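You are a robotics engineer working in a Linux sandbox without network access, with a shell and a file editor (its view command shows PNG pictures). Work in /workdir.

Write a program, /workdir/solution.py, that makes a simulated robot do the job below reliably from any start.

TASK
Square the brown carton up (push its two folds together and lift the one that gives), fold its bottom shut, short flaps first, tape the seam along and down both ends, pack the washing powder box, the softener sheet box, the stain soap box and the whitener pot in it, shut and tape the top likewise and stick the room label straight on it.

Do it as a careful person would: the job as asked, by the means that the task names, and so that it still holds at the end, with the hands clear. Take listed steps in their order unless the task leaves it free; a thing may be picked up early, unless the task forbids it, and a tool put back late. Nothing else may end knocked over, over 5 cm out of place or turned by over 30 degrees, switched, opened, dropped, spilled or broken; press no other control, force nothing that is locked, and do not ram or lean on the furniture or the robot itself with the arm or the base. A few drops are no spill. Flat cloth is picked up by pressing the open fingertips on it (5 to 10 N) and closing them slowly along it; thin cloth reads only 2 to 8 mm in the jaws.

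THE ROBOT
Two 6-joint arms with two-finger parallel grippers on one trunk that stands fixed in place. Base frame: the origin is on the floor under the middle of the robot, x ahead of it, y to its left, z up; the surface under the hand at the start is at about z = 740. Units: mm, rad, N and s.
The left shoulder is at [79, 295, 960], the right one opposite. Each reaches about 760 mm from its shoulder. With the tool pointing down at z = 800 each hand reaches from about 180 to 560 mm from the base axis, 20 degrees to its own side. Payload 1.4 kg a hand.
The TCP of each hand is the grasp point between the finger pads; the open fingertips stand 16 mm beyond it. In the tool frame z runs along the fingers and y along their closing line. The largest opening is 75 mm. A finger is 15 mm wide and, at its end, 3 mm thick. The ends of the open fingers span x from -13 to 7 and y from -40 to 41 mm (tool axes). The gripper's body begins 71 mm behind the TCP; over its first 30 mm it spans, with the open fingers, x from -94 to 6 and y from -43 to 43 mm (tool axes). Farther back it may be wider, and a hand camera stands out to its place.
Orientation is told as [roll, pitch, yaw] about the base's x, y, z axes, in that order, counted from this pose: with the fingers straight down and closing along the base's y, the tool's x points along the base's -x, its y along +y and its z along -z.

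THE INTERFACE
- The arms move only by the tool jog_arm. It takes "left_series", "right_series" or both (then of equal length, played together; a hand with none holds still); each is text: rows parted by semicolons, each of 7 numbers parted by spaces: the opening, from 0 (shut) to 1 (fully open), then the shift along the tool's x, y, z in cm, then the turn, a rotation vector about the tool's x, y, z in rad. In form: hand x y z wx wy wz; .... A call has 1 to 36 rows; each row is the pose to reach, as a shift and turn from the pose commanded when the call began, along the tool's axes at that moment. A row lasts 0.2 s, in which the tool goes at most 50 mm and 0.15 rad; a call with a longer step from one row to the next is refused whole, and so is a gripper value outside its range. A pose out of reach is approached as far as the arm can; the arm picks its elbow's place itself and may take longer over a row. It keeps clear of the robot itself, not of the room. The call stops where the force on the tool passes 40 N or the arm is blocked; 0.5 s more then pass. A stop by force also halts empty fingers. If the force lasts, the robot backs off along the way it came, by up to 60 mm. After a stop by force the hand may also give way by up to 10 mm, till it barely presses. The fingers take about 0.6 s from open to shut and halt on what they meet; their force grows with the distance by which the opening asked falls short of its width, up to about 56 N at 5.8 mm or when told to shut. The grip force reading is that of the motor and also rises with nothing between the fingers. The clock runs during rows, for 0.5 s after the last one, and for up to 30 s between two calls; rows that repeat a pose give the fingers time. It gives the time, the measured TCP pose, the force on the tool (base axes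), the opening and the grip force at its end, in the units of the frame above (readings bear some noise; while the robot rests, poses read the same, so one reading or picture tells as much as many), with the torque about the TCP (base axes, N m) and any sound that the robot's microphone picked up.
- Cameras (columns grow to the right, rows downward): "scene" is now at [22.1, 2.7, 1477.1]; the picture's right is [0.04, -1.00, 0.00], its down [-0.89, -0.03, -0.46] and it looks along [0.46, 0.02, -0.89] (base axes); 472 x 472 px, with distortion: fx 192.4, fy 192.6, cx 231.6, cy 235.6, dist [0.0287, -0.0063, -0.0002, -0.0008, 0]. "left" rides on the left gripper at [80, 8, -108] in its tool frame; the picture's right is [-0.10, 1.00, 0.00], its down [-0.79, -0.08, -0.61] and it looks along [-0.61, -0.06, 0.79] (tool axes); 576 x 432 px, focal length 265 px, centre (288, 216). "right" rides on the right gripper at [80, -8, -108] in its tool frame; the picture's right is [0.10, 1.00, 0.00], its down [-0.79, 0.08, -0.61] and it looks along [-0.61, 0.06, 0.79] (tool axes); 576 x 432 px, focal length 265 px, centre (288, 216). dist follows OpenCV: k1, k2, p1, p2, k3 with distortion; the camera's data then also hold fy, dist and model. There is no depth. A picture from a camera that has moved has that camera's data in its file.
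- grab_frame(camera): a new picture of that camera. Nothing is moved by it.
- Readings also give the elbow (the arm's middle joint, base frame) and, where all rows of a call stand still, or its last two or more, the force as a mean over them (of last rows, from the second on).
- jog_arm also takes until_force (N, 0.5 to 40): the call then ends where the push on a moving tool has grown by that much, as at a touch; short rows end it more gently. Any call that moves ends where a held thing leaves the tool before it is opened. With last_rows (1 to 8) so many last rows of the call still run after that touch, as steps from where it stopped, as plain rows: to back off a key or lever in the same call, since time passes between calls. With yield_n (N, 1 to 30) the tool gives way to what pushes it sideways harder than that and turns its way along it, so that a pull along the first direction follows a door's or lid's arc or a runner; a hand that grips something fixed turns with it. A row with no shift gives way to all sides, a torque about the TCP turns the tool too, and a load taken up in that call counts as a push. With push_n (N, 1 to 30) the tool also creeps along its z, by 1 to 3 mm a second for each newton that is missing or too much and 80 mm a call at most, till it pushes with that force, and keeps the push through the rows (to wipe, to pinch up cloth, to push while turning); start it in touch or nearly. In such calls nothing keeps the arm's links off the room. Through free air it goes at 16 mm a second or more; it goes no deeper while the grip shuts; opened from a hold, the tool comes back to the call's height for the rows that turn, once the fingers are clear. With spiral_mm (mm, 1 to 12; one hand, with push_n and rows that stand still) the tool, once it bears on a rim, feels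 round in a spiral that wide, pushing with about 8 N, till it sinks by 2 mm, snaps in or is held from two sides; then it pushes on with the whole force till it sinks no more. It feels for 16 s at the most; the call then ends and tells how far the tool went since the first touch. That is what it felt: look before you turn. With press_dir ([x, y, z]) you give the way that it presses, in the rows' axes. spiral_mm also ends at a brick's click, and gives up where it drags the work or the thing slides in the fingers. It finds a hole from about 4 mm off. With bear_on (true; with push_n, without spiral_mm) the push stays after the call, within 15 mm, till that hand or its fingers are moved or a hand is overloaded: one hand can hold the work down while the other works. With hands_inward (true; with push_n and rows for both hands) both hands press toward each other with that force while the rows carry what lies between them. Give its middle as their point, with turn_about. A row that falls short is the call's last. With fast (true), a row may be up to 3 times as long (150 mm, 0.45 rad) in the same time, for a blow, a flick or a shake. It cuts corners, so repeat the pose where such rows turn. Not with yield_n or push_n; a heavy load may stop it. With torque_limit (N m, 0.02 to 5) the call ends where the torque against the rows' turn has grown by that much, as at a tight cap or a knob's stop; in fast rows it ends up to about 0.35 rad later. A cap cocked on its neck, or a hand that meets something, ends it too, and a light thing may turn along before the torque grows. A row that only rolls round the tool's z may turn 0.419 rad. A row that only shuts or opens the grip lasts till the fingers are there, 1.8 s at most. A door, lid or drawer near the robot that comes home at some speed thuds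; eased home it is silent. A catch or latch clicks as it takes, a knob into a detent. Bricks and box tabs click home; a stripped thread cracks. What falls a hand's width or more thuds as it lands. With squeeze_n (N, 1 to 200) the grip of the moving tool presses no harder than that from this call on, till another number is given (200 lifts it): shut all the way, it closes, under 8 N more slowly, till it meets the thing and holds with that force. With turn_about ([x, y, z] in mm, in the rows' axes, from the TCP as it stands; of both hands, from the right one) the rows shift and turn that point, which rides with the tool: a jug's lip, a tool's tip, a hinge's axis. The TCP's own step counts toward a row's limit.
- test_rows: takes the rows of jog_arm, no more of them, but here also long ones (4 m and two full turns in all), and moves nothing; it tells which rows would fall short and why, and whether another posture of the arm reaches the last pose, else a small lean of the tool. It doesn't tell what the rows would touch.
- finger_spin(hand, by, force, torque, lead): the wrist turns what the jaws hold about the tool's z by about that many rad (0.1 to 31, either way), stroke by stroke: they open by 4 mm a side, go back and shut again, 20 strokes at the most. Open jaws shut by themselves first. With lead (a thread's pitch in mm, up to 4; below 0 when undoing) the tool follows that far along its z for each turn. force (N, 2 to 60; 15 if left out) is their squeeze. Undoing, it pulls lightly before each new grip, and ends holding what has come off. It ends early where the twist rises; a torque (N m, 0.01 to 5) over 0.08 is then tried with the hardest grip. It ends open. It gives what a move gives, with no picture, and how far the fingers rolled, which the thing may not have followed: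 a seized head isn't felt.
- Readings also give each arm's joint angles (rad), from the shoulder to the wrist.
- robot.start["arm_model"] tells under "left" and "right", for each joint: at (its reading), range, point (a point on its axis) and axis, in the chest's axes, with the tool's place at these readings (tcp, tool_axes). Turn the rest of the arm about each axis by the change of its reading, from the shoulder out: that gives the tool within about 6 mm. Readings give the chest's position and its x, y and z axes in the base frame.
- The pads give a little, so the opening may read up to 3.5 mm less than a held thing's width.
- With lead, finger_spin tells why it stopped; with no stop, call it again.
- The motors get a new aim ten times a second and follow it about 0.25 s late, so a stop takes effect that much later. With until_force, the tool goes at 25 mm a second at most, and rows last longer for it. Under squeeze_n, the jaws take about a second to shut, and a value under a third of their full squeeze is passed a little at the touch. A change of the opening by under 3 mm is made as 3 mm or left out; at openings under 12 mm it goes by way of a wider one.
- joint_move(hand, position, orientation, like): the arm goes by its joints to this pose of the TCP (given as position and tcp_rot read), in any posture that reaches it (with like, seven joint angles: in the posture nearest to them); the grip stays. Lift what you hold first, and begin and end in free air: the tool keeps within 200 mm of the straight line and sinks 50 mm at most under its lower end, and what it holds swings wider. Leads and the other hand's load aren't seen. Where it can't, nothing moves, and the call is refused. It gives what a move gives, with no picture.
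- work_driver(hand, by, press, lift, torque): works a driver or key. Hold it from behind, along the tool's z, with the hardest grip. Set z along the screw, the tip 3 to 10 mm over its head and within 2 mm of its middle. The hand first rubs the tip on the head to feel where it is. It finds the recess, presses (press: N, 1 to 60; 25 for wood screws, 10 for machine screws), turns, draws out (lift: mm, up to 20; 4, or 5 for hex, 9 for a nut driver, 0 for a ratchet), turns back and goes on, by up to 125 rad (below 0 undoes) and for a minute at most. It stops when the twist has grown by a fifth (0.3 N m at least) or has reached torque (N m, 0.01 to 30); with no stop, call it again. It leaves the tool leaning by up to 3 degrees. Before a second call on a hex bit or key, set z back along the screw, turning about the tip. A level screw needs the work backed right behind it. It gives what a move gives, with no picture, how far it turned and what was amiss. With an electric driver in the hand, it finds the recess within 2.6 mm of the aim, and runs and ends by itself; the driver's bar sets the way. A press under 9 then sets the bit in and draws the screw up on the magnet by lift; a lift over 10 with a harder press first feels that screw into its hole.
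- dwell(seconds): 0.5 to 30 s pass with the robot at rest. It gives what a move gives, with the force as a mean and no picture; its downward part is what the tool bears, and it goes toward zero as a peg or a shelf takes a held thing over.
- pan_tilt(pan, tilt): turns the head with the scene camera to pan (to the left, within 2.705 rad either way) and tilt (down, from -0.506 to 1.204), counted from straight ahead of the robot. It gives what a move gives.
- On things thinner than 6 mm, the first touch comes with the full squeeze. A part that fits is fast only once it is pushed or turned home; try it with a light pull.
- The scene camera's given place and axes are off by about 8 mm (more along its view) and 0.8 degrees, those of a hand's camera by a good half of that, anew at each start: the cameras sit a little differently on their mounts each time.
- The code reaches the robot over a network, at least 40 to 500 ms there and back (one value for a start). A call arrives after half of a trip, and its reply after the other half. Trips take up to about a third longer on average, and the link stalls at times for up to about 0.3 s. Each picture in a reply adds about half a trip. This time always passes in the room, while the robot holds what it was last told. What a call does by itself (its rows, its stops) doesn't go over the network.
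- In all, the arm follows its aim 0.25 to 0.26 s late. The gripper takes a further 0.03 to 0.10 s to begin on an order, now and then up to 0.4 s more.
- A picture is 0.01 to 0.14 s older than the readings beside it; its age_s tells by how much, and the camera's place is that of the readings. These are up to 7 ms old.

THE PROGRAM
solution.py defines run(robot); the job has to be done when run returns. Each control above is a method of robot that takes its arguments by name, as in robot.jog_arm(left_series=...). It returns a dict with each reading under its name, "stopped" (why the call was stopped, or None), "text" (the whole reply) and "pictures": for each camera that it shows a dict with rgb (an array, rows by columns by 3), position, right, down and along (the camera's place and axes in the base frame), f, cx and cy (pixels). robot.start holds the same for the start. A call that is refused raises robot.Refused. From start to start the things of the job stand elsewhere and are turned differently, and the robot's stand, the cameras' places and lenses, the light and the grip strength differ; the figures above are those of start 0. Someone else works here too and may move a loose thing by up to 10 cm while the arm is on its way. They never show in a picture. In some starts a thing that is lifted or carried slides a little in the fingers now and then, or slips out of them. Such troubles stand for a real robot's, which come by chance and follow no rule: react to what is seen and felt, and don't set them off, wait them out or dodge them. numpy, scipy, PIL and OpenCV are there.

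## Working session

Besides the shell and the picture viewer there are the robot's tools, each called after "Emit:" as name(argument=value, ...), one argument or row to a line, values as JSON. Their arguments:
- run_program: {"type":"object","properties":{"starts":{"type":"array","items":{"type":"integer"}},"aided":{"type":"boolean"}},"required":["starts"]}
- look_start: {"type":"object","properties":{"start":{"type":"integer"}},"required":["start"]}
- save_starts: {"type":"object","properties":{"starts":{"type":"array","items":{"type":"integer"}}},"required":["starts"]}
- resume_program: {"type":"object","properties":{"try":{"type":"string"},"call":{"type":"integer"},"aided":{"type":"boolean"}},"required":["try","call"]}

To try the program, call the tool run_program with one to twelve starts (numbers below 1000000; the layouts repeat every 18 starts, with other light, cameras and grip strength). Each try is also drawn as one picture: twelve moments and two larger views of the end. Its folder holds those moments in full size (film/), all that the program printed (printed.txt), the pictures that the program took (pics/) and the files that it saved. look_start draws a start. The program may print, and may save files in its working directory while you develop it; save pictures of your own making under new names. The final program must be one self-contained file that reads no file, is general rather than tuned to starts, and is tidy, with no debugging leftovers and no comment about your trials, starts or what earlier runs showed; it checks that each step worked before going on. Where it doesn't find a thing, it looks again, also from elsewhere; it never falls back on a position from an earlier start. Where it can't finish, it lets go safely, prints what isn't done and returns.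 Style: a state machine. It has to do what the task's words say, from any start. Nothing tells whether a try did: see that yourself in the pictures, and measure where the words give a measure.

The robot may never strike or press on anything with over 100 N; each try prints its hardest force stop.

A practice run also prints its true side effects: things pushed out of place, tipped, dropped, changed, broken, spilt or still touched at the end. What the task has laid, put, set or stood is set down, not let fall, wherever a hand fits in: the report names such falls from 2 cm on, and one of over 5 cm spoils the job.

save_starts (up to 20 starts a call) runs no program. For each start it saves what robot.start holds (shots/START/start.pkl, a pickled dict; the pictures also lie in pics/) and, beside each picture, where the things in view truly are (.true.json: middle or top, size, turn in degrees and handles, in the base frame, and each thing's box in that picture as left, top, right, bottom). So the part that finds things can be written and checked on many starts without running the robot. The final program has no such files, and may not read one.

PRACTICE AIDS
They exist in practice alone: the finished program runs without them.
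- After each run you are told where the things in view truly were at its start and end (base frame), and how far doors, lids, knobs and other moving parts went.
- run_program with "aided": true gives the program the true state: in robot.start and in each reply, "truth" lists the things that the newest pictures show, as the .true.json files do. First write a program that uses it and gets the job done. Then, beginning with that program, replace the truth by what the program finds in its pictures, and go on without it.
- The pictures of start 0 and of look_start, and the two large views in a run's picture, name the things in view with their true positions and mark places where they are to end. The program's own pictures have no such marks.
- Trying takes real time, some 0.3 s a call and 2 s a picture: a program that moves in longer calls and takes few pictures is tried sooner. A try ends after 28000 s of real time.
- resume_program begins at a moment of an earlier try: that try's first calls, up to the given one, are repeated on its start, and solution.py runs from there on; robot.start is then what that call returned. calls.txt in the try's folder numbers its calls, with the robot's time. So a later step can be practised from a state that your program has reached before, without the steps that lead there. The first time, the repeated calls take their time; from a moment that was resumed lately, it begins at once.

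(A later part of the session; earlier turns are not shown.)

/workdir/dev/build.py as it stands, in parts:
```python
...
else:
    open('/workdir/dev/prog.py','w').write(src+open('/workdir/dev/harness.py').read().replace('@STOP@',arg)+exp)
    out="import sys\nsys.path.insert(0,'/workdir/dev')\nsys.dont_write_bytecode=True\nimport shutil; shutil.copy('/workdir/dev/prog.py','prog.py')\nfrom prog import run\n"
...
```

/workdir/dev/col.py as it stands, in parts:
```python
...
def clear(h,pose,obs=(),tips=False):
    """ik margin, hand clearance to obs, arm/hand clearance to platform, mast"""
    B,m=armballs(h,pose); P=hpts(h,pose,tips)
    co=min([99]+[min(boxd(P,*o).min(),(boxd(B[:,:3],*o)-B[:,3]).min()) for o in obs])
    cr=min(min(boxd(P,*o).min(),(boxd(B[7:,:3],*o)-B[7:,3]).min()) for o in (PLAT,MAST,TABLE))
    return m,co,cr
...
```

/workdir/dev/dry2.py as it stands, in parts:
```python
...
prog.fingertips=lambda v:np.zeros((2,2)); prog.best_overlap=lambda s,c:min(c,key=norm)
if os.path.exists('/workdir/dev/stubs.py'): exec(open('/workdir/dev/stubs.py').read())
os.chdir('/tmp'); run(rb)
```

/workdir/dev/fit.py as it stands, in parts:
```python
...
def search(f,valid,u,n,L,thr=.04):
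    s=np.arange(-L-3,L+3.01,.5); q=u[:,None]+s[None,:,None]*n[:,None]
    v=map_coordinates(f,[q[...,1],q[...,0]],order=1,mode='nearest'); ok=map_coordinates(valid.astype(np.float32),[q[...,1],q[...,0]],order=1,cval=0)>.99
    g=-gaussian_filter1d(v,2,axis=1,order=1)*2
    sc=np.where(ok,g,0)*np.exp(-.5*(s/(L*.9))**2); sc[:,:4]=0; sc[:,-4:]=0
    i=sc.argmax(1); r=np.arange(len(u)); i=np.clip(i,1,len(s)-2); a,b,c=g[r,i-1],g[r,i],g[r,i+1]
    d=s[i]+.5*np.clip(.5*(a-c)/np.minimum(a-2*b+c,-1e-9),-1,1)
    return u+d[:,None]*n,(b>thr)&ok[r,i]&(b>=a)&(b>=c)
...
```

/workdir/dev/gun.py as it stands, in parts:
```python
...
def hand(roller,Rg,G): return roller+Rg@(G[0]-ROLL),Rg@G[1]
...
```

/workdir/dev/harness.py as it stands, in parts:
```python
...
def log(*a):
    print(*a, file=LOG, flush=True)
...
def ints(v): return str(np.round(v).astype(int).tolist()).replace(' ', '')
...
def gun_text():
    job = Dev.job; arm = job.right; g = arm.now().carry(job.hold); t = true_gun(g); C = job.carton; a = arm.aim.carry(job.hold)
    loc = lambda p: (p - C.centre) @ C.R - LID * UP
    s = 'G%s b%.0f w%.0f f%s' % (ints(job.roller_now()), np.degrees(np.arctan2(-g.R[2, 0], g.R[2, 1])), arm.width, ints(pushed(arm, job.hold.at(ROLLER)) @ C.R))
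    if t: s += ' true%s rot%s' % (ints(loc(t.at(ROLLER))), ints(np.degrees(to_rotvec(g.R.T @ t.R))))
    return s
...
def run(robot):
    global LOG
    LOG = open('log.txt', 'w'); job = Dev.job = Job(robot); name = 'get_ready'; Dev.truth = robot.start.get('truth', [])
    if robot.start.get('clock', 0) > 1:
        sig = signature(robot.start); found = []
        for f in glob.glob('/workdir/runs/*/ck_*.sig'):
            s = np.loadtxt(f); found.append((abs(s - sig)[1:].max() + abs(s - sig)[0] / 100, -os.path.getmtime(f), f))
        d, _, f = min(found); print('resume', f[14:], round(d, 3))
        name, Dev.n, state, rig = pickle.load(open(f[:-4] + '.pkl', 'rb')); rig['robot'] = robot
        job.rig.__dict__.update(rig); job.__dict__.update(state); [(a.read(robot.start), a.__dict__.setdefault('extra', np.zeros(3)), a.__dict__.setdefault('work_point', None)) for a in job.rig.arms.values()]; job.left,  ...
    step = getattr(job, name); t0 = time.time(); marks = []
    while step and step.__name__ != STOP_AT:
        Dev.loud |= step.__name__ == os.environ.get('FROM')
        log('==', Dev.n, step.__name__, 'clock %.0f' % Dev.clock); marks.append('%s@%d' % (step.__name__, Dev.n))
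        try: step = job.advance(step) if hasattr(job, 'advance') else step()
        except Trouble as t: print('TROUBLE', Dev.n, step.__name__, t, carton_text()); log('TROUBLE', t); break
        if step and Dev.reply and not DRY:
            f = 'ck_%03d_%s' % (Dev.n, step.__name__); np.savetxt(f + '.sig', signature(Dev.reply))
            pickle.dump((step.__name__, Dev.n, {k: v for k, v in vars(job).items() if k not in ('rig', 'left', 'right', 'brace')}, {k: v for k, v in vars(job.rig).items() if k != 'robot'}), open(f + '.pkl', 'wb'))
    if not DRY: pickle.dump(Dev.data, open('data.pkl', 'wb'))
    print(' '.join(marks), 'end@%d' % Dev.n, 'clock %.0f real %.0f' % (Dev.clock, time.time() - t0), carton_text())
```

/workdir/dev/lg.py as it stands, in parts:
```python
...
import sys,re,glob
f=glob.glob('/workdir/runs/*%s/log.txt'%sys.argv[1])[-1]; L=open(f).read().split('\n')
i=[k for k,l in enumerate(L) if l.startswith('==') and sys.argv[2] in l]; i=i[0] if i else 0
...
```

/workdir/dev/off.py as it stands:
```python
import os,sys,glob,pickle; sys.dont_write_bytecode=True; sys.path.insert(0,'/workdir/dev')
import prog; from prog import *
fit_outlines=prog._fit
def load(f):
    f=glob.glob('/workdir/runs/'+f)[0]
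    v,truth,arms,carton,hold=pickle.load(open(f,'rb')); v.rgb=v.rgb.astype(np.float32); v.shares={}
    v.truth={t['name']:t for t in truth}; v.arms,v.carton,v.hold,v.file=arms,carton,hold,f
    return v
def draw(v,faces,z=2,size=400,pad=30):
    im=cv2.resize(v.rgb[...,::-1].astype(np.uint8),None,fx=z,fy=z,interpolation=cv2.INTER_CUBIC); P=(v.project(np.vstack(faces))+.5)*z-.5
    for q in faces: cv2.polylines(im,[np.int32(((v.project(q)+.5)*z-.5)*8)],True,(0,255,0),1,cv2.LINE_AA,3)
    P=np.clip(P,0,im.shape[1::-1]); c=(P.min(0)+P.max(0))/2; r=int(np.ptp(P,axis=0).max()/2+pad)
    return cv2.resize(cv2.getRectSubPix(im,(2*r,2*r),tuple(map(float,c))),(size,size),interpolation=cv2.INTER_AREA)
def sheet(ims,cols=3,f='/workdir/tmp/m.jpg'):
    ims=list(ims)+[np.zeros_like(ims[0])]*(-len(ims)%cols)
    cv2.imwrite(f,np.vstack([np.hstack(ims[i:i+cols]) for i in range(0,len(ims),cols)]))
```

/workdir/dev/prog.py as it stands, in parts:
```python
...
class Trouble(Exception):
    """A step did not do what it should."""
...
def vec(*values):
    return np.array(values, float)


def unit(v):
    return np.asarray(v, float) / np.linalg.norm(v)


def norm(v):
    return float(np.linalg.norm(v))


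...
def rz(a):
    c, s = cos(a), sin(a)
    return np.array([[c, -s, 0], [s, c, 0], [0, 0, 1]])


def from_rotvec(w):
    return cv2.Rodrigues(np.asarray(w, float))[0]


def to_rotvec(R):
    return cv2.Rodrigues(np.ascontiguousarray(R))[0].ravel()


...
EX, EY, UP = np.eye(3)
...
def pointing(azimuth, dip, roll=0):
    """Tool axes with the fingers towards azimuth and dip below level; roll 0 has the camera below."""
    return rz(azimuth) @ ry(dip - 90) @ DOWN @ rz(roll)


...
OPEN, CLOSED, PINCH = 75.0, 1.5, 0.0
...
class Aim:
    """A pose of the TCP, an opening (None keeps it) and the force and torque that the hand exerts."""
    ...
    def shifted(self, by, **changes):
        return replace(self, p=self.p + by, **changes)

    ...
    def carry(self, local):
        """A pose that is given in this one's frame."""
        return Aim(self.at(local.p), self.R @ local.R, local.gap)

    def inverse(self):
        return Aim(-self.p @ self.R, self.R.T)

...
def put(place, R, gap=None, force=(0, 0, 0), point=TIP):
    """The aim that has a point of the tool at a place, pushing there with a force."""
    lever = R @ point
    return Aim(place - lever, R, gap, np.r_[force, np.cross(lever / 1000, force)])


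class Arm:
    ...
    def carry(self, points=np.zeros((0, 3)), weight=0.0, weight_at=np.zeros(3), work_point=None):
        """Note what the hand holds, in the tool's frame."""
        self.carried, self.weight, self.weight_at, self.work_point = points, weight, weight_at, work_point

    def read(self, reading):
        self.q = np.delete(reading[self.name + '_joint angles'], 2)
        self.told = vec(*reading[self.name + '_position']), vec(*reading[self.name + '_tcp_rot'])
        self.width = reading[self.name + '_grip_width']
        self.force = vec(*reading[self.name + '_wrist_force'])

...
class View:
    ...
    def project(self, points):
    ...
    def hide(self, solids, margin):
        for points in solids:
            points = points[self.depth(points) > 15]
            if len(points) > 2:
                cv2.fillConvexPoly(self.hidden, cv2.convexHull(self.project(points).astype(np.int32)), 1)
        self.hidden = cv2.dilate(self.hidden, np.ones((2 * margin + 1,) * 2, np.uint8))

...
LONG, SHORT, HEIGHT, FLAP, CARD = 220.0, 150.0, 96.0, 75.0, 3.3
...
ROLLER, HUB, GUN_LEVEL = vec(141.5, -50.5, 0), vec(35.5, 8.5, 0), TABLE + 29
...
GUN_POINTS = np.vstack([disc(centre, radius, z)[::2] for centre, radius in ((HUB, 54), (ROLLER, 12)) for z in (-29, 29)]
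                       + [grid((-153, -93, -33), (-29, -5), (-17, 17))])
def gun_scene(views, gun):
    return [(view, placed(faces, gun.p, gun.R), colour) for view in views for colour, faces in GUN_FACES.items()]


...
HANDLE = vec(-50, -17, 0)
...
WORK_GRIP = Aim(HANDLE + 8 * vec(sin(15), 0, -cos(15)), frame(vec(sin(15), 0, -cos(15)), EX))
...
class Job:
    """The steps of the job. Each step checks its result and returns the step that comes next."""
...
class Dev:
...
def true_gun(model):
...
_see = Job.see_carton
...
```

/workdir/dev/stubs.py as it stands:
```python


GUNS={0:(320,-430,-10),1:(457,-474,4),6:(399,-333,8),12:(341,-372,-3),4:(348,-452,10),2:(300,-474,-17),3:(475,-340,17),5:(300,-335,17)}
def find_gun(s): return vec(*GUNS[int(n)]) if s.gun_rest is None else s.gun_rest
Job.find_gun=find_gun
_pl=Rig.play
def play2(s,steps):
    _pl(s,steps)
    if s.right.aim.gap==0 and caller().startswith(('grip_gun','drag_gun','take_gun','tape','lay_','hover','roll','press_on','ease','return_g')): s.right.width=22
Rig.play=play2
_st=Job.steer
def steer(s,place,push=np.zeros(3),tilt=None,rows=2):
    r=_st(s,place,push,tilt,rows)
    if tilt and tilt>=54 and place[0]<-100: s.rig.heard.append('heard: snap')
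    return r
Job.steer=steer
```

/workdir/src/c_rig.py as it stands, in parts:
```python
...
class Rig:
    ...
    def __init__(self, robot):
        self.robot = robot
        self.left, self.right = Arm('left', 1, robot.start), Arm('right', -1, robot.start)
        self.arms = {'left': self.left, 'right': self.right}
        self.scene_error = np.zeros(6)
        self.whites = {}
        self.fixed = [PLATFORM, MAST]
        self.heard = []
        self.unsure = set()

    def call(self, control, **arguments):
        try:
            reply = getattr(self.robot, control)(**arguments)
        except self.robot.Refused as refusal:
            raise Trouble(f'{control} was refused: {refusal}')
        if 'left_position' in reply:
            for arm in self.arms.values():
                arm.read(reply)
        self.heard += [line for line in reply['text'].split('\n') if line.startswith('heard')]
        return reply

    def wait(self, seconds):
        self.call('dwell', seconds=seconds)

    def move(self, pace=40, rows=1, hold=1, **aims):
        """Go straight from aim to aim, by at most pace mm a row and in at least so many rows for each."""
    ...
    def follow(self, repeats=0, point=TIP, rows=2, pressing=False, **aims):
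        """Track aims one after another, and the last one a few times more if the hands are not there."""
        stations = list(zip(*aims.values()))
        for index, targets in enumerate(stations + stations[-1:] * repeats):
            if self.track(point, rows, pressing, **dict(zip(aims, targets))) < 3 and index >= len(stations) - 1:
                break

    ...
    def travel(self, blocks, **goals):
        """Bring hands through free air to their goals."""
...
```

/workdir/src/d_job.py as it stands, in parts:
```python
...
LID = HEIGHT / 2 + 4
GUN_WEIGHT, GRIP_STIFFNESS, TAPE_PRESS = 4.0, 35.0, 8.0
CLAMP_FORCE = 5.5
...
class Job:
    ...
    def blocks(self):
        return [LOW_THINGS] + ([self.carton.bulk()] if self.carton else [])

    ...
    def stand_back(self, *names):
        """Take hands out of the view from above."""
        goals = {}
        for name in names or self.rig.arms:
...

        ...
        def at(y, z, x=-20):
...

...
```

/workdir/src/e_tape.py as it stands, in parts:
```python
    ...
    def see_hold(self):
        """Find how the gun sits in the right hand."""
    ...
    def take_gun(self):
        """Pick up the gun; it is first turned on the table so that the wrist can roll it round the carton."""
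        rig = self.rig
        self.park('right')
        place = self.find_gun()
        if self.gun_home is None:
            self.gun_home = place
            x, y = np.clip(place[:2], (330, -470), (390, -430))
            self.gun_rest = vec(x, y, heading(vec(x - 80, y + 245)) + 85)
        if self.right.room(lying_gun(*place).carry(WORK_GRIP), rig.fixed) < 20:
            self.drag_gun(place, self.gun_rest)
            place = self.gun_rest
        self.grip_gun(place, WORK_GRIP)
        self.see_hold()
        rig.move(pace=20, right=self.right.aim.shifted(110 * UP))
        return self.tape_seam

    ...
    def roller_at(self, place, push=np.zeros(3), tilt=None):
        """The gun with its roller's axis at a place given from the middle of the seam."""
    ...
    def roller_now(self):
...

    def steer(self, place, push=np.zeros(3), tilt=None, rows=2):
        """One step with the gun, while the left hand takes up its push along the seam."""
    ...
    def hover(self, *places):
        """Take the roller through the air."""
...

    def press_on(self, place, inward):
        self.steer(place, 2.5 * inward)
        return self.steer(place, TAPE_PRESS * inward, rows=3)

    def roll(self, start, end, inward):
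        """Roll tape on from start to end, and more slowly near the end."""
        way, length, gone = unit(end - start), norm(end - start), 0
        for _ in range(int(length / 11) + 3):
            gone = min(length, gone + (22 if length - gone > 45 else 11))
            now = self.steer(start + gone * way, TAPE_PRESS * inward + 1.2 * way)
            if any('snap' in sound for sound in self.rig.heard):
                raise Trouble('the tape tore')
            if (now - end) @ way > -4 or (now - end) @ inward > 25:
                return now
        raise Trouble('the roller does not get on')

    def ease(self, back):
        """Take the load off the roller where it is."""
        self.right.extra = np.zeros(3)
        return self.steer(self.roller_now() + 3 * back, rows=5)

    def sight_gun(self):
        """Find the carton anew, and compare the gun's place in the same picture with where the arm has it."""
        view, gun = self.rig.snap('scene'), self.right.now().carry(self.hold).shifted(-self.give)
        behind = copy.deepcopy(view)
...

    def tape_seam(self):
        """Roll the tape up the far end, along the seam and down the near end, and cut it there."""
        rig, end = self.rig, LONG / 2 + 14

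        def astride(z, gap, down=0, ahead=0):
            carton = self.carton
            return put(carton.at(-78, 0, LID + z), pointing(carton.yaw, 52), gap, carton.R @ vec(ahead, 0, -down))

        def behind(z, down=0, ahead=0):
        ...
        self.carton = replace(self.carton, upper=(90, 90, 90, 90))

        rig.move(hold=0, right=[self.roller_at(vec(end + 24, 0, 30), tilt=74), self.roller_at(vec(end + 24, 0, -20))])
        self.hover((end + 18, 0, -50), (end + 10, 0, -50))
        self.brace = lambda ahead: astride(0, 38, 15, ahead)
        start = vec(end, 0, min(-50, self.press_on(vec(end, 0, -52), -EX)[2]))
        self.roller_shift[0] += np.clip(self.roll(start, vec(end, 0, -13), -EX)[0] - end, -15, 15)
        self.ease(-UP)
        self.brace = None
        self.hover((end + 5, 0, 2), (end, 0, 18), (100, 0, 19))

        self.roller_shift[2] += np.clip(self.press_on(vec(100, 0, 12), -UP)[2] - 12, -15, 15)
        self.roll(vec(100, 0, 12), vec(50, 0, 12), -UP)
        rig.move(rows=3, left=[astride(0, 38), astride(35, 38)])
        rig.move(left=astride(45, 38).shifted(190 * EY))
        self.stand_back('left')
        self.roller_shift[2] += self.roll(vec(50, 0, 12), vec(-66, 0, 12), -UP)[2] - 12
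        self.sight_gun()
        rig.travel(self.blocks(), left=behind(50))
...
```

View /workdir/tmp/m.jpg

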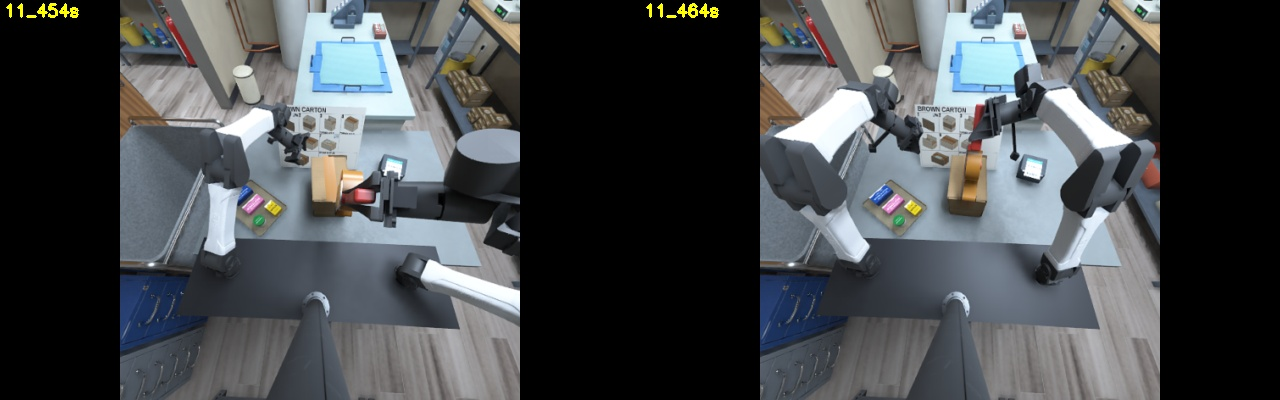

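```bash
cd /workdir && python - <<'EOF'
import re
p='src/e_tape.py'; s=open(p).read()
a=s.index("    def press_on(self"); b=s.index("    def ease(self")
s=s[:a]+'''    def press_on(self, place, inward):
        self.steer(place, 2.5 * inward)
        return self.steer(place, self.press * inward, rows=3)

    def roll(self, start, end, inward):
        """Roll tape on from start to end. Tape that goes down is heard; a silent stretch is rolled again, harder."""
        rig, way, length = self.rig, unit(end - start), norm(end - start)
        gone = laid = 0
        for _ in range(int(length / 11) + 16):
            gone, rips = min(length, gone + (22 if length - gone > 45 else 11)), rig.heard['rip']
            now = self.steer(start + gone * way, self.press * inward + 1.2 * way)
            if rig.heard['snap']:
                raise Trouble('the tape tore')
            if rig.heard['rip'] > rips:
                laid = (now - start) @ way
            elif (now - start) @ way > laid + 30 and self.press < HARDEST_PRESS:
                gone, self.press = max(0, laid - 10), self.press + 2.5
                self.steer(start + gone * way, self.press * inward - 1.2 * way, rows=3)
                continue
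            if (now - end) @ way > -4 or (now - end) @ inward > 25:
                return now
        raise Trouble('the roller does not get on')

'''+s[b:]
a=s.index("    def tape_seam(self")
s=s[:a]+'''    def astride(self, z, gap=38, down=0, ahead=0):
        """The left fingers on both long flaps at the near end."""
        carton = self.carton
        return put(carton.at(-78, 0, LID + z), pointing(carton.yaw, 52), gap, carton.R @ vec(ahead, 0, -down))

    def behind(self, z, down=0, ahead=0):
        """The left fingers on the seam at the far end."""
        carton = self.carton
        return put(carton.at(70, 0, LID + z), pointing(carton.yaw - 75, 50), CLOSED, carton.R @ vec(ahead, 0, -down))

    def tape_far_end(self):
        """Hold the long flaps shut and roll tape up the far end."""
        rig, self.roller_shift, self.press = self.rig, np.zeros(3), TAPE_PRESS
        rig.travel(self.blocks(), right=self.roller_at(vec(50, 0, 75)))
        self.see_hold()
        rig.travel(self.blocks(), left=self.astride(80, 60))
        rig.follow(1, left=[self.astride(*station) for station in ((45, 60), (30, 56, 4), (15, 44, 9), (0, 38, 15))],
                   pressing=True)
        self.carton = replace(self.carton, upper=(90, 90, 90, 90))
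        rig.move(hold=0, right=[self.roller_at(vec(END + 24, 0, 30), tilt=74), self.roller_at(vec(END + 24, 0, -20))])
        self.hover((END + 18, 0, -50), (END + 10, 0, -50))
        rig.heard.clear()
        self.brace = lambda ahead: self.astride(0, 38, 15, ahead)
        start = vec(END, 0, min(-50, self.press_on(vec(END, 0, -52), -EX)[2]))
        self.roller_shift[0] += np.clip(self.roll(start, vec(END, 0, -13), -EX)[0] - END, -15, 15)
        self.ease(-UP)
        self.brace = None
        return self.tape_seam

    def tape_seam(self):
        """Roll the tape along the seam, while the left hand changes over to behind the gun."""
        rig, self.press = self.rig, TAPE_PRESS + 2
        self.hover((END + 5, 0, 2), (END, 0, 18), (100, 0, 19))
        self.roller_shift[2] += np.clip(self.press_on(vec(100, 0, 12), -UP)[2] - 12, -15, 15)
        self.roll(vec(100, 0, 12), vec(50, 0, 12), -UP)
        rig.move(rows=3, left=[self.astride(0), self.astride(35)])
        rig.move(left=self.astride(45).shifted(190 * EY))
        self.stand_back('left')
        self.roller_shift[2] += self.roll(vec(50, 0, 12), vec(-66, 0, 12), -UP)[2] - 12
        self.sight_gun()
        rig.travel(self.blocks(), left=self.behind(50))
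        rig.follow(1, left=[self.behind(15), self.behind(0, 15)], pressing=True)
        now = self.roll(self.roller_now() * (1, 0, 0) + 12 * UP, vec(-98, 0, 12), -UP)
        self.roller_shift[2] += np.clip(now[2] - 12, -6, 6)
        return self.tape_near_end

    def tape_near_end(self):
        """Roll the tape down the near end, and tip the gun forward to cut it."""
        rig, self.press = self.rig, TAPE_PRESS
        if self.ease(EX)[2] > 0:
            self.hover((-END + 8, 0, 18), (-END - 6, 0, 8), (-END - 7, 0, -13))
        else:
            self.hover((-END - 7, 0, -13))
        self.brace = lambda ahead: self.behind(0, 15, ahead)
        self.press_on(vec(-END, 0, -13), EX)
        self.roll(vec(-END, 0, -13), vec(-END, 0, -54), EX)
        for tilt in range(44, 75, 5):
            self.steer(vec(-END, 0, -54), TAPE_PRESS * EX, tilt)
            if rig.heard['snap']:
                break
        self.right.extra = np.zeros(3)
        self.steer(vec(-END - 3, 0, -50), tilt=tilt, rows=4)
        self.brace = None
        rig.move(hold=0, right=[self.roller_at(vec(-END - 18, 0, -40), tilt=60),
                                self.roller_at(vec(-END - 18, 0, 45), tilt=65)])
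        rig.move(left=[self.behind(0), self.behind(60)])
        self.stand_back('left')
        if not rig.heard['snap']:
            raise Trouble('the tape was not cut')
        return self.lay_gun_down
'''
s=s.replace("        rig.move(pace=20, right=self.right.aim.shifted(110 * UP))\n        return self.tape_seam","        rig.move(pace=20, right=self.right.aim.shifted(110 * UP))\n        return self.tape_far_end")
open(p,'w').write(s)
p='src/d_job.py'; s=open(p).read()
s=s.replace("GUN_WEIGHT, GRIP_STIFFNESS, TAPE_PRESS = 4.0, 35.0, 8.0","END = LONG / 2 + 14\nGUN_WEIGHT, GRIP_STIFFNESS = 4.0, 35.0\nTAPE_PRESS, HARDEST_PRESS = 9.0, 16.0")
s=s.replace("        self.brace = None\n","        self.brace = None\n        self.press = TAPE_PRESS\n")
open(p,'w').write(s)
p='src/c_rig.py'; s=open(p).read()
s=s.replace("self.heard = []","self.heard = Counter()")
s=s.replace("""        self.heard += [line for line in reply['text'].split('\\n') if line.startswith('heard')]
""","""        for line in reply['text'].split('\\n'):
            if line.startswith('heard'):
                self.heard.update(line.replace(',', ' ').split()[1:])
""")
open(p,'w').write(s)
p='dev/stubs.py'; s=open(p).read()
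s=s.replace("s.rig.heard.append('heard: snap')","s.rig.heard['snap']+=1\n    s.rig.heard['rip']+=1")
open(p,'w').write(s)
p='dev/harness.py'; s=open(p).read()
s=s.replace("job.left, job.right = job.rig.left, job.rig.right\n","job.left, job.right = job.rig.left, job.rig.right\n        if isinstance(job.rig.heard, list): job.rig.heard = Counter(); name = {'tape_seam': 'tape_far_end'}.get(name, name)\n")
s=s.replace("s = 'G%s b%.0f w%.0f f%s' % (ints(job.roller_now()), np.degrees(np.arctan2(-g.R[2, 0], g.R[2, 1])), arm.width,","s = 'G%s b%.0f roll%.0f f%s' % (ints(job.roller_now()), np.degrees(np.arctan2(-g.R[2, 0], g.R[2, 1])), -np.degrees(np.arcsin((t or g).R[2, 2])),")
s=s.replace("    if t: s += ' true%s rot%s' % (ints(loc(t.at(ROLLER))), ints(np.degrees(to_rotvec(g.R.T @ t.R))))","    if t: s += ' true%s' % ints(loc(t.at(ROLLER)))")
open(p,'w').write(s)
EOF
cat > dev/tl.py <<'EOF'
"""tl.py RUN STEP [n] : compact taping log"""
import sys,re,glob
L=open(glob.glob('/workdir/runs/*%s/log.txt'%sys.argv[1])[-1]).read().split('\n')
i=[k for k,l in enumerate(L) if l.startswith('==') and sys.argv[2] in l][0]; o=[]; pre=''
for l in L[i:i+int((sys.argv+[200])[3])]:
    if l.startswith('  #'): pre=' '.join(re.findall(r'rip|snap|thud|stopped.*|out of reach',l)); continue
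    m=re.match(r'(\d+) \S+ .*?G(\[\S+\] b\S+ roll\S+ f\S+)( true\S+)?',l); c=re.search(r'(mid|F)\((\d+),(-?\d+)',l)
    if m: o.append('%s%s%s%s %s'%(m[1],m[2],(m[3] or '').replace(' true',' t'),' c'+c[2] if c else '',pre))
    elif l.startswith(('==','TROUBLE','   fit')): o.append('\n'+l[:90]+'\n')
    pre=''
print('| '.join(o))
EOF
python dev/build.py && FROM=take_gun python dev/dry2.py 4 2>&1 | tail
```

```text
    plan take_uppe:1170 ['right'] spare -2
    tape_seam:1516 arms 47
    plan bend_near:1607 ['left'] spare -0
    bend_near:1607 l ik 0.05@20/22 [0.83, 0.66, 1.01, 1.49, 1.4, -0.74]
get_ready@0 calibrate@5 place_flat@39 open_carton@48 stand_up@74 square_up@81 fold_short_flaps@91 fold_long_flaps@124 take_gun@137 tape_far_end@155 tape_seam@174 tape_near_end@200 lay_gun_down@217 tip_over@223 turn_upright@245 bend_near_flap_out@252 end@267 clock 530 real 6  
```

Emit:
resume_program(
  try="087_start4",
  call=164,
  aided=true,
)

```text
start 4: the program ran to its end; ended at 414 s after 68 calls; force stops 0; side effects: kit carton back bottom is still touched; kit gun is still touched; picture: runs/089_start4/film.png
truly, at the start (base frame, mm): brown carton middle [338.0, -48.0, 742.0], turned -110.0 degrees; washing powder box middle [328.0, 229.0, 760.0], turned 9.0 degrees; brown carton inside top [299.0, -34.0, 818.0], turned -110.0 degrees; softener sheet box middle [315.0, 313.0, 757.0], turned 9.0 degrees; stain soap box middle [259.0, 397.0, 757.0], turned 9.0 degrees; whitener pot middle [344.0, 410.0, 764.0], turned 9.0 degrees; room label middle [580.0, -457.0, 815.0], turned -79.0 degrees; brown carton left wall middle [350.0, -15.0, 748.0], turned to 2.0 degrees (shut 90.0, open 0.0); brown carton back wall middle [287.0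, -189.0, 751.0], turned to 178.0 degrees (shut 90.0, open 0.0); brown carton front bottom flap middle [257.0, -19.0, 742.0], turned to 0.0 degrees (shut 90.0, open 0.0); brown carton left bottom flap middle [273.0, 13.0, 748.0], turned to 0.0 degrees (shut 90.0, open 0.0); brown carton front top flap middle [419.0, -78.0, 742.0], turned to 0.0 degrees (shut 90.0, open 0.0); brown carton left top flap middle [428.0, -43.0, 748.0], turned to 0.0 degrees (shut 90.0, open 0.0); brown carton back bottom flap middle [206.0, -160.0, 751.0], turned to 0.0 degrees (shut 90.0, open 0.0); brown carton back top flap middle [368.0, -219.0, 751.0], turned to 0.0 degrees (shut 90.0, open 0.0); goods tray middle [315.0, 316.0, 746.0], turned 9.0 degrees
truly, at the end (base frame, mm): brown carton middle [401.0, 20.0, 864.0], turned 178.0 degrees; washing powder box middle [328.0, 229.0, 760.0], turned 9.0 degrees; brown carton inside top [397.0, -57.0, 906.0], turned 178.0 degrees; softener sheet box middle [315.0, 313.0, 757.0], turned 9.0 degrees; room label middle [580.0, -457.0, 815.0], turned -79.0 degrees; brown carton front bottom flap middle [399.0, -19.0, 912.0], turned to 90.3 degrees (shut 90.0, open 0.0); red tape gun middle [190.0, -37.0, 1002.0], turned -3.0 degrees; brown carton back bottom flap middle [389.0, -95.0, 912.0], turned to 90.4 degrees (shut 90.0, open 0.0); brown carton back wall middle [388.0, -134.0, 864.0], turned to 92.6 degrees (shut 90.0, open 0.0); brown carton right bottom flap middle [320.0, -55.0, 907.0], turned to 91.1 degrees (shut 90.0, open 0.0); brown carton front top flap middle [401.0, 20.0, 778.0], turned to -0.0 degrees (shut 90.0, open 0.0); brown carton right wall middle [282.0, -52.0, 864.0], turned to 87.4 degrees (shut 90.0, open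 0.0); brown carton right top flap middle [283.0, -52.0, 782.0], turned to 1.1 degrees (shut 90.0, open 0.0); carton leaflet middle [664.0, -112.0, 873.0], turned -88.0 degrees; goods tray middle [315.0, 316.0, 746.0], turned 9.0 degrees; label feeder middle [606.0, -452.0, 777.0], turned -79.0 degrees
truly, parts that move: brown carton left wall turns from 90 (shut) to 0 (open) degrees: 2 at the start, 2 to 2 on the way, 2 at the end; brown carton back wall turns from 90 (shut) to 0 (open) degrees: 178 at the start, 92.6 to 178 on the way, 92.6 at the end; brown carton front bottom flap turns from 90 (shut) to 0 (open) degrees: 0 at the start, 0 to 90.4 on the way, 90.3 at the end; brown carton left bottom flap turns from 90 (shut) to 0 (open) degrees: 0 at the start, 0 to 90.7 on the way, 90.2 at the end; brown carton front top flap turns from 90 (shut) to 0 (open) degrees: 0 at the start, -0.6 to 0.8 on the way, -0 at the end; brown carton left top flap turns from 90 (shut) to 0 (open) degrees: 0 at the start, 0 to 0 on the way, 0 at the end; brown carton back bottom flap turns from 90 (shut) to 0 (open) degrees: 0 at the start, 0 to 90.4 on the way, 90.4 at the end; brown carton back top flap turns from 90 (shut) to 0 (open) degrees: 0 at the start, 0 to 0 on the way, 0 at the end
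resume 087_start4/ck_164_tape_seam.sig 0.0
TROUBLE 232 tape_near_end the tape tore F(401,20,864) R(282,-52,864) y178 t90 bBf=90 fBf=90 lw=87 rBf=91
tape_far_end@164 tape_seam@186 tape_near_end@223 end@232 clock 414 real 232 F(401,20,864) R(282,-52,864) y178 t90 bBf=90 fBf=90 lw=87 rBf=91
```

```bash
cd /workdir && python dev/tl.py 089_start4 tape_far_end
```

```text
== 164 tape_far_end clock 0
| 167[45,-2,67] b72 roll-1 f[0,0,1] t[36,-2,67] c402 | 
   fit see_hold:1368 [ 2.3 -0.3 -6.6 -0.8 -4.4  1.6] 108 / 162 F(402,21,864) R(286,-51,864
| 176[146,-6,-28] b84 roll4 f[0,0,1] t[134,2,-23] c401 | 177[138,-2,-48] b87 roll4 f[0,0,1] t[126,2,-43] c401 | 178[136,-2,-57] b88 roll4 f[0,0,1] t[127,0,-51] c401 | 179[137,-1,-57] b88 roll4 f[0,0,1] t[127,3,-52] c401 | 180[136,0,-57] b88 roll4 f[0,0,1] t[128,3,-53] c401 | 181[136,0,-49] b86 roll5 f[-3,0,0] t[126,8,-44] c401 rip| 182[128,3,-49] b87 roll5 f[-9,0,0] t[124,8,-45] c401 | 183[126,2,-39] b86 roll5 f[-9,0,1] t[122,6,-34] c401 rip| 184[126,1,-27] b85 roll5 f[-9,0,1] t[122,6,-23] c400 | 185[125,1,-14] b84 roll5 f[-9,0,1] t[120,5,-9] c400 rip| 186[131,1,-13] b82 roll5 f[-1,0,-1] t[122,6,-10] c401 | 
== 186 tape_seam clock 360
| 187[130,-3,-11] b82 roll4 f[-1,0,1] t[123,2,-8] c401 | 188[118,-2,9] b84 roll4 f[0,0,2] t[111,5,12] c401 | 189[88,2,23] b77 roll5 f[1,0,1] t[78,10,26] c401 | 190[101,-1,25] b76 roll5 f[0,0,0] t[90,7,27] c401 | 191[103,0,27] b75 roll5 f[0,1,0] t[94,8,29] c401 | 192[100,0,9] b76 roll5 f[0,1,-2] t[89,8,12] c401 rip| 193[98,-1,6] b77 roll5 f[0,0,-10] t[89,8,12] c401 | 194[81,2,12] b74 roll5 f[-1,1,-12] t[73,9,12] c401 rip| 195[72,2,13] b72 roll5 f[-1,0,-12] t[62,8,11] c401 | 196[55,1,13] b71 roll5 f[-1,0,-11] t[46,7,11] c401 rip| 197[51,0,13] b70 roll5 f[-1,0,-11] t[40,8,11] c401 | 201[24,2,14] b66 roll5 f[-1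,0,-12] t[14,8,12] c401 rip| 202[7,1,14] b61 roll5 f[-1,0,-12] t[-2,9,11] c401 rip| 203[-16,1,15] b56 roll5 f[-1,0,-11] t[-26,9,11] c401 | 204[-41,1,12] b52 roll6 f[-1,-1,-11] t[-52,12,11] c401 | 205[40,-7,12] b60 roll5 f[-2,-2,-10] t[32,4,11] c401 rip| 206[-16,-1,9] b59 roll5 f[-1,0,-13] t[-25,9,12] c401 rip| 207[-30,3,11] b54 roll6 f[-2,-1,-13] t[-40,13,11] c401 | 208[-37,1,11] b51 roll6 f[-2,-1,-12] t[-46,12,11] c401 | 209[-48,1,12] b49 roll6 f[-2,-2,-12] t[-58,13,11] c401 | 210[8,-6,9] b56 roll5 f[-2,-2,-12] t[0,6,11] c401 rip| 211[-35,2,10] b53 roll5 f[-3,-2,-14] t[-45,12,11] c401 | 212[-41,0,10] b51 roll5 f[-3,-2,-14] t[-50,10,11] c401 | 213[-51,1,10] b49 roll5 f[-3,-2,-14] t[-60,11,11] c401 | 214[-61,1,9] b46 roll5 f[-5,-3,-13] t[-69,9,10] c401 | 215[-65,0,10] b45 roll5 f[-4,-3,-13] t[-72,10,11] c401 | 
   fit see_carto:1157 [-0.6  0.4 -0.6 -0. ] 49 / 75 F(401,21,864) R(282,-51,864) y178 t90 
| 
   fit sight_gun:1477 [-5. -0. -2.] 30 / 84 F(401,21,864) R(282,-51,864) y178 t90 bBf=90 f
| 221[-84,4,10] b42 roll4 f[-4,-4,-13] t[-85,10,11] c401 | 222[-92,2,12] b40 roll4 f[-5,-4,-13] t[-92,8,11] c401 | 223[-97,1,13] b38 roll4 f[-6,-5,-12] t[-98,7,10] c401 | 
== 223 tape_near_end clock 404
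| 224[-93,3,21] b39 roll4 f[3,3,-3] t[-97,9,11] c401 | 225[-121,0,12] b38 roll3 f[0,0,1] t[-126,8,2] c401 snap| 226[-131,-3,1] b37 roll2 f[-3,-3,3] t[-133,3,-9] c401 | 227[-128,-7,-19] b36 roll-0 f[0,1,1] t[-131,0,-31] c401 | 228[-129,-2,-19] b36 roll-0 f[-4,-3,3] t[-133,4,-32] c401 | 229[-131,2,-13] b36 roll1 f[-3,-2,3] t[-135,7,-25] c401 | 230[-126,3,-9] b36 roll2 f[3,0,0] t[-129,9,-19] c401 | 231[-123,1,-7] b36 roll4 f[9,0,0] t[-127,8,-17] c401 | 232[-121,-7,-28] b36 roll1 f[8,0,0] t[-127,-2,-39] c401 rip| 
TROUBLE the tape tore
```

```bash
cd /workdir && cat >> dev/off.py <<'EOF'
def true_pose(v):
    Dev.truth=list(v.truth.values()); return true_gun(v.arms['right'].carry(v.hold))
def true_box(v):
    f=v.truth['brown carton']; R=rz(f['yaw']+180 if abs(f['yaw'])>90 else f['yaw'])
    c=vec(*f['centre']); c=c+R@EY*76.6*(-1 if (c-v.carton.centre)@R[:,1]>0 else 1)
    return replace(v.carton,centre=c,R=R)
EOF
cat > tmp/g3.py <<'EOF'
exec(open('/workdir/dev/off.py').read())
ims=[]
for f in ('088_start4/view_208*','087_start4/view_203*','087_start4/view_170*'):
    v=load(f); g=true_pose(v); b=true_box(v); print(b.centre,b.yaw,v.carton.centre,v.carton.yaw)
    im=cv2.resize(v.rgb[130:330,200:310,::-1].astype(np.uint8),None,fx=4,fy=4,interpolation=cv2.INTER_CUBIC)
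    for faces,col in (([q for _,fs,_ in gun_scene([v],g) for q in (fs[:2])],(0,255,0)),(b.faces()[7:11:3],(255,0,0))):
        for q in faces: cv2.polylines(im,[np.int32(((v.project(q)-(200,130)+.5)*4-.5)*8)],True,col,1,cv2.LINE_AA,3)
    ims.append(im)
sheet(ims)
EOF
python tmp/g3.py
```

```text
[397.  -57.5 864. ] -3.0000000000000284 [397.1 -50.3 863. ] -4.595257400764595
[407.3 -57.6 864. ] -1.9999999999999858 [397.1 -50.3 863. ] -4.595257400764595
[398.  -55.5 864. ] -3.0000000000000284 [397.1 -50.3 863. ] -4.595257400764595
```

View /workdir/tmp/m.jpg

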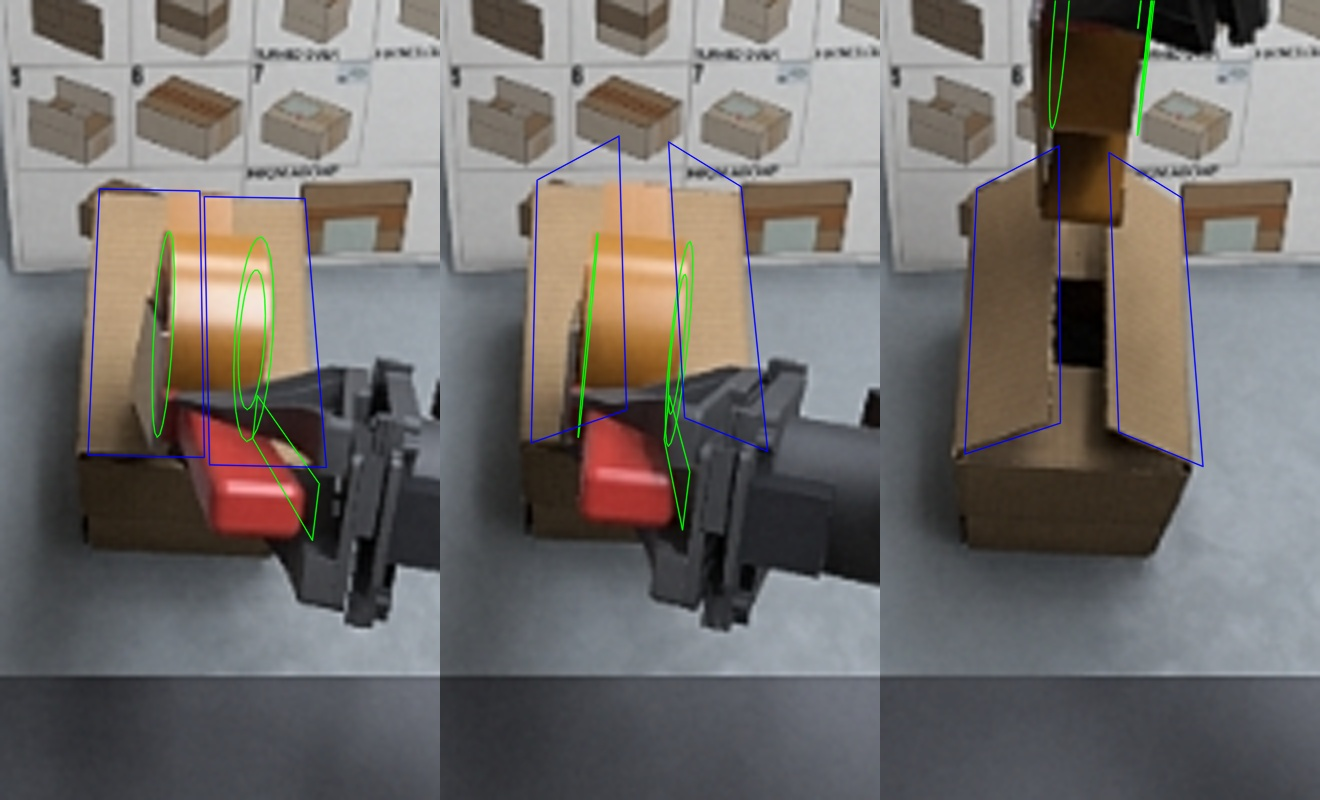

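```bash
cd /workdir && cat > tmp/g4.py <<'EOF'
exec(open('/workdir/dev/off.py').read())
job=Job.__new__(Job); ims=[]
prog.fit_outlines=prog._fit
for f in ('088_start4/view_208*','089_start4/view_216*','087_start4/view_203*','087_start4/view_170*'):
    v=load(f); g=true_pose(v); b=true_box(v); gun=v.arms['right'].carry(v.hold)
    behind=copy.deepcopy(v); behind.hide([gun.p+GUN_POINTS@gun.R.T],3)
    C=v.carton if '170' in f else replace(v.carton,upper=(90,)*4)
    c,fit=prog._see(job,[behind],C,(8,5,3,.01))
    v.hidden[:]=0
    def moved(x):
        turn=from_rotvec(np.radians([x[3],x[4],0])); return gun.carry(Aim(HANDLE-turn@HANDLE+x[:3],turn))
    ft=fit_outlines(lambda x:gun_scene([v],moved(x)),np.zeros(5),(5,5,10,2,4),(8,5,3,3))
    m=moved(ft.x); loc=lambda g,c:(g.at(ROLLER)-c.centre)@c.R-LID*UP
    print(f,fit.matched,fit.expected,ft.x,ft.matched,ft.expected,'model',loc(gun,c),'seen',loc(m,c),'true',loc(g,b),'roll',-np.degrees(np.arcsin([m.R[2,2],g.R[2,2]])))
    ims.append(draw(v,[q for _,fs,_ in gun_scene([v],m) for q in fs[:2]],4,330,20))
sheet(ims,4)
EOF
python tmp/g4.py
```

```text
088_start4/view_208* 55 78 [-3.2 -1.9  5.5  0.4  3.8] 38 137 model [-64.   -1.2   7.1] seen [-68.    6.1   8.4] true [-68.7  15.8   9.7] roll [3.1 4. ]
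089_start4/view_216* 49 75 [-10.6   5.    6.2  -2.2   2.2] 36 151 model [-72.7  -0.7  -1.5] seen [-76.8  -0.9   9.5] true [-73.4  18.5   9.7] roll [0. 5.]
087_start4/view_203* 45 75 [ 2.4 -2.3 -6.7  2.5  0.7] 65 159 model [-80.8   3.   14.1] seen [-80.7  13.4  10.9] true [-84.7  15.9   8.3] roll [1.9 1. ]
087_start4/view_170* 61 87 [ 2.7 -3.  -9.4 -0.  -1.6] 78 173 model [46.9 -1.1 75.9] seen [45.   3.1 72.3] true [35.8  0.4 73.9] roll [-1.7 -2. ]
```

View /workdir/tmp/m.jpg

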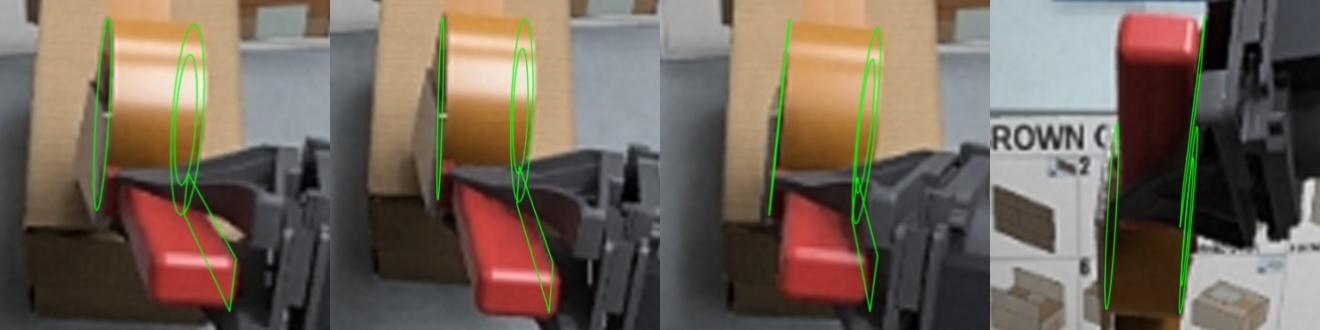

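```bash
cd /workdir && grep -h "see_hold" runs/08[5-9]*/log.txt | cut -c1-80; cat > tmp/g5.py <<'EOF'
exec(open('/workdir/dev/off.py').read())
ims=[]
for f in ('087_start4/view_163*','087_start4/view_167*','088_start4/view_168*'):
    v=load(f); hand=v.arms['right']
    def slid(x):
        turn = from_rotvec(np.radians(x[3:])); return WORK_GRIP.inverse().carry(Aim(HANDLE - turn @ HANDLE + x[:3], turn))
    v.hold=slid(np.zeros(6)); g=true_pose(v); d=hand.carry(v.hold).inverse().carry(g); print('true',d.at(HANDLE)-HANDLE,np.degrees(to_rotvec(d.R)))
    for sp in ((10,1,6,1,3,3),(10,1,6,1,.5,3),(10,1,1,1,3,3)):
        ft=fit_outlines(lambda x: gun_scene([v], hand.carry(slid(x))), np.zeros(6), sp,(45, 30, 20, 12, 8, 5, 3)); print(f,ft.x,ft.matched,ft.expected)
        if sp[2]==6 and sp[4]==3: ims.append(draw(v,[q for _,fs,_ in gun_scene([v],hand.carry(slid(ft.x))) for q in fs[:2]],1,440,10))
sheet(ims,3)
EOF
python tmp/g5.py
```

```text
   fit see_hold:1349 [ 0.1 -0.8  2.6 -1.6  2.   0.6] 109 / 222 F(402,21,864) R(2
   fit see_hold:1349 [-0.2 -0.9  3.8 -0.   1.   0.4] 92 / 150 F(402,21,864) R(28
   fit see_hold:1363 [ 2.  -0.4 -6.4 -0.6 -4.4  1.7] 112 / 160 F(402,21,864) R(2
   fit see_hold:1368 [ 2.3 -0.3 -6.6 -0.8 -4.4  1.6] 108 / 162 F(402,21,864) R(2
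true [-3.   1.3  0.8] [ 0.1 -0.2 -1.5]
087_start4/view_163* [-0.3 -0.5  2.8  0.4  3.   0.8] 144 223
087_start4/view_163* [0.1 0.5 0.1 0.4 0.8 0.2] 128 225
087_start4/view_163* [-0.2 -0.1  1.9  0.6  2.4  0.5] 130 225
true [-1.5 -4.6  1.7] [ 1.6  0.6 -0. ]
087_start4/view_167* [ 0.1  0.7  2.8 -1.5  2.1  1.1] 106 158
087_start4/view_167* [ 0.7  0.7  0.5 -1.9 -0.1  1.1] 106 158
087_start4/view_167* [ 0.6  1.1  0.2 -2.  -0.4  0.8] 107 158
true [-1.4 -5.   2.1] [ 1.8  0.5 -0.6]
088_start4/view_168* [ 2.  -0.4 -6.4 -0.6 -4.4  1.7] 112 160
088_start4/view_168* [ 0.4  0.4  0.6 -2.  -0.   0.8] 112 163
088_start4/view_168* [-0.1  0.6  1.4 -1.3  1.3  0.7] 106 161
```

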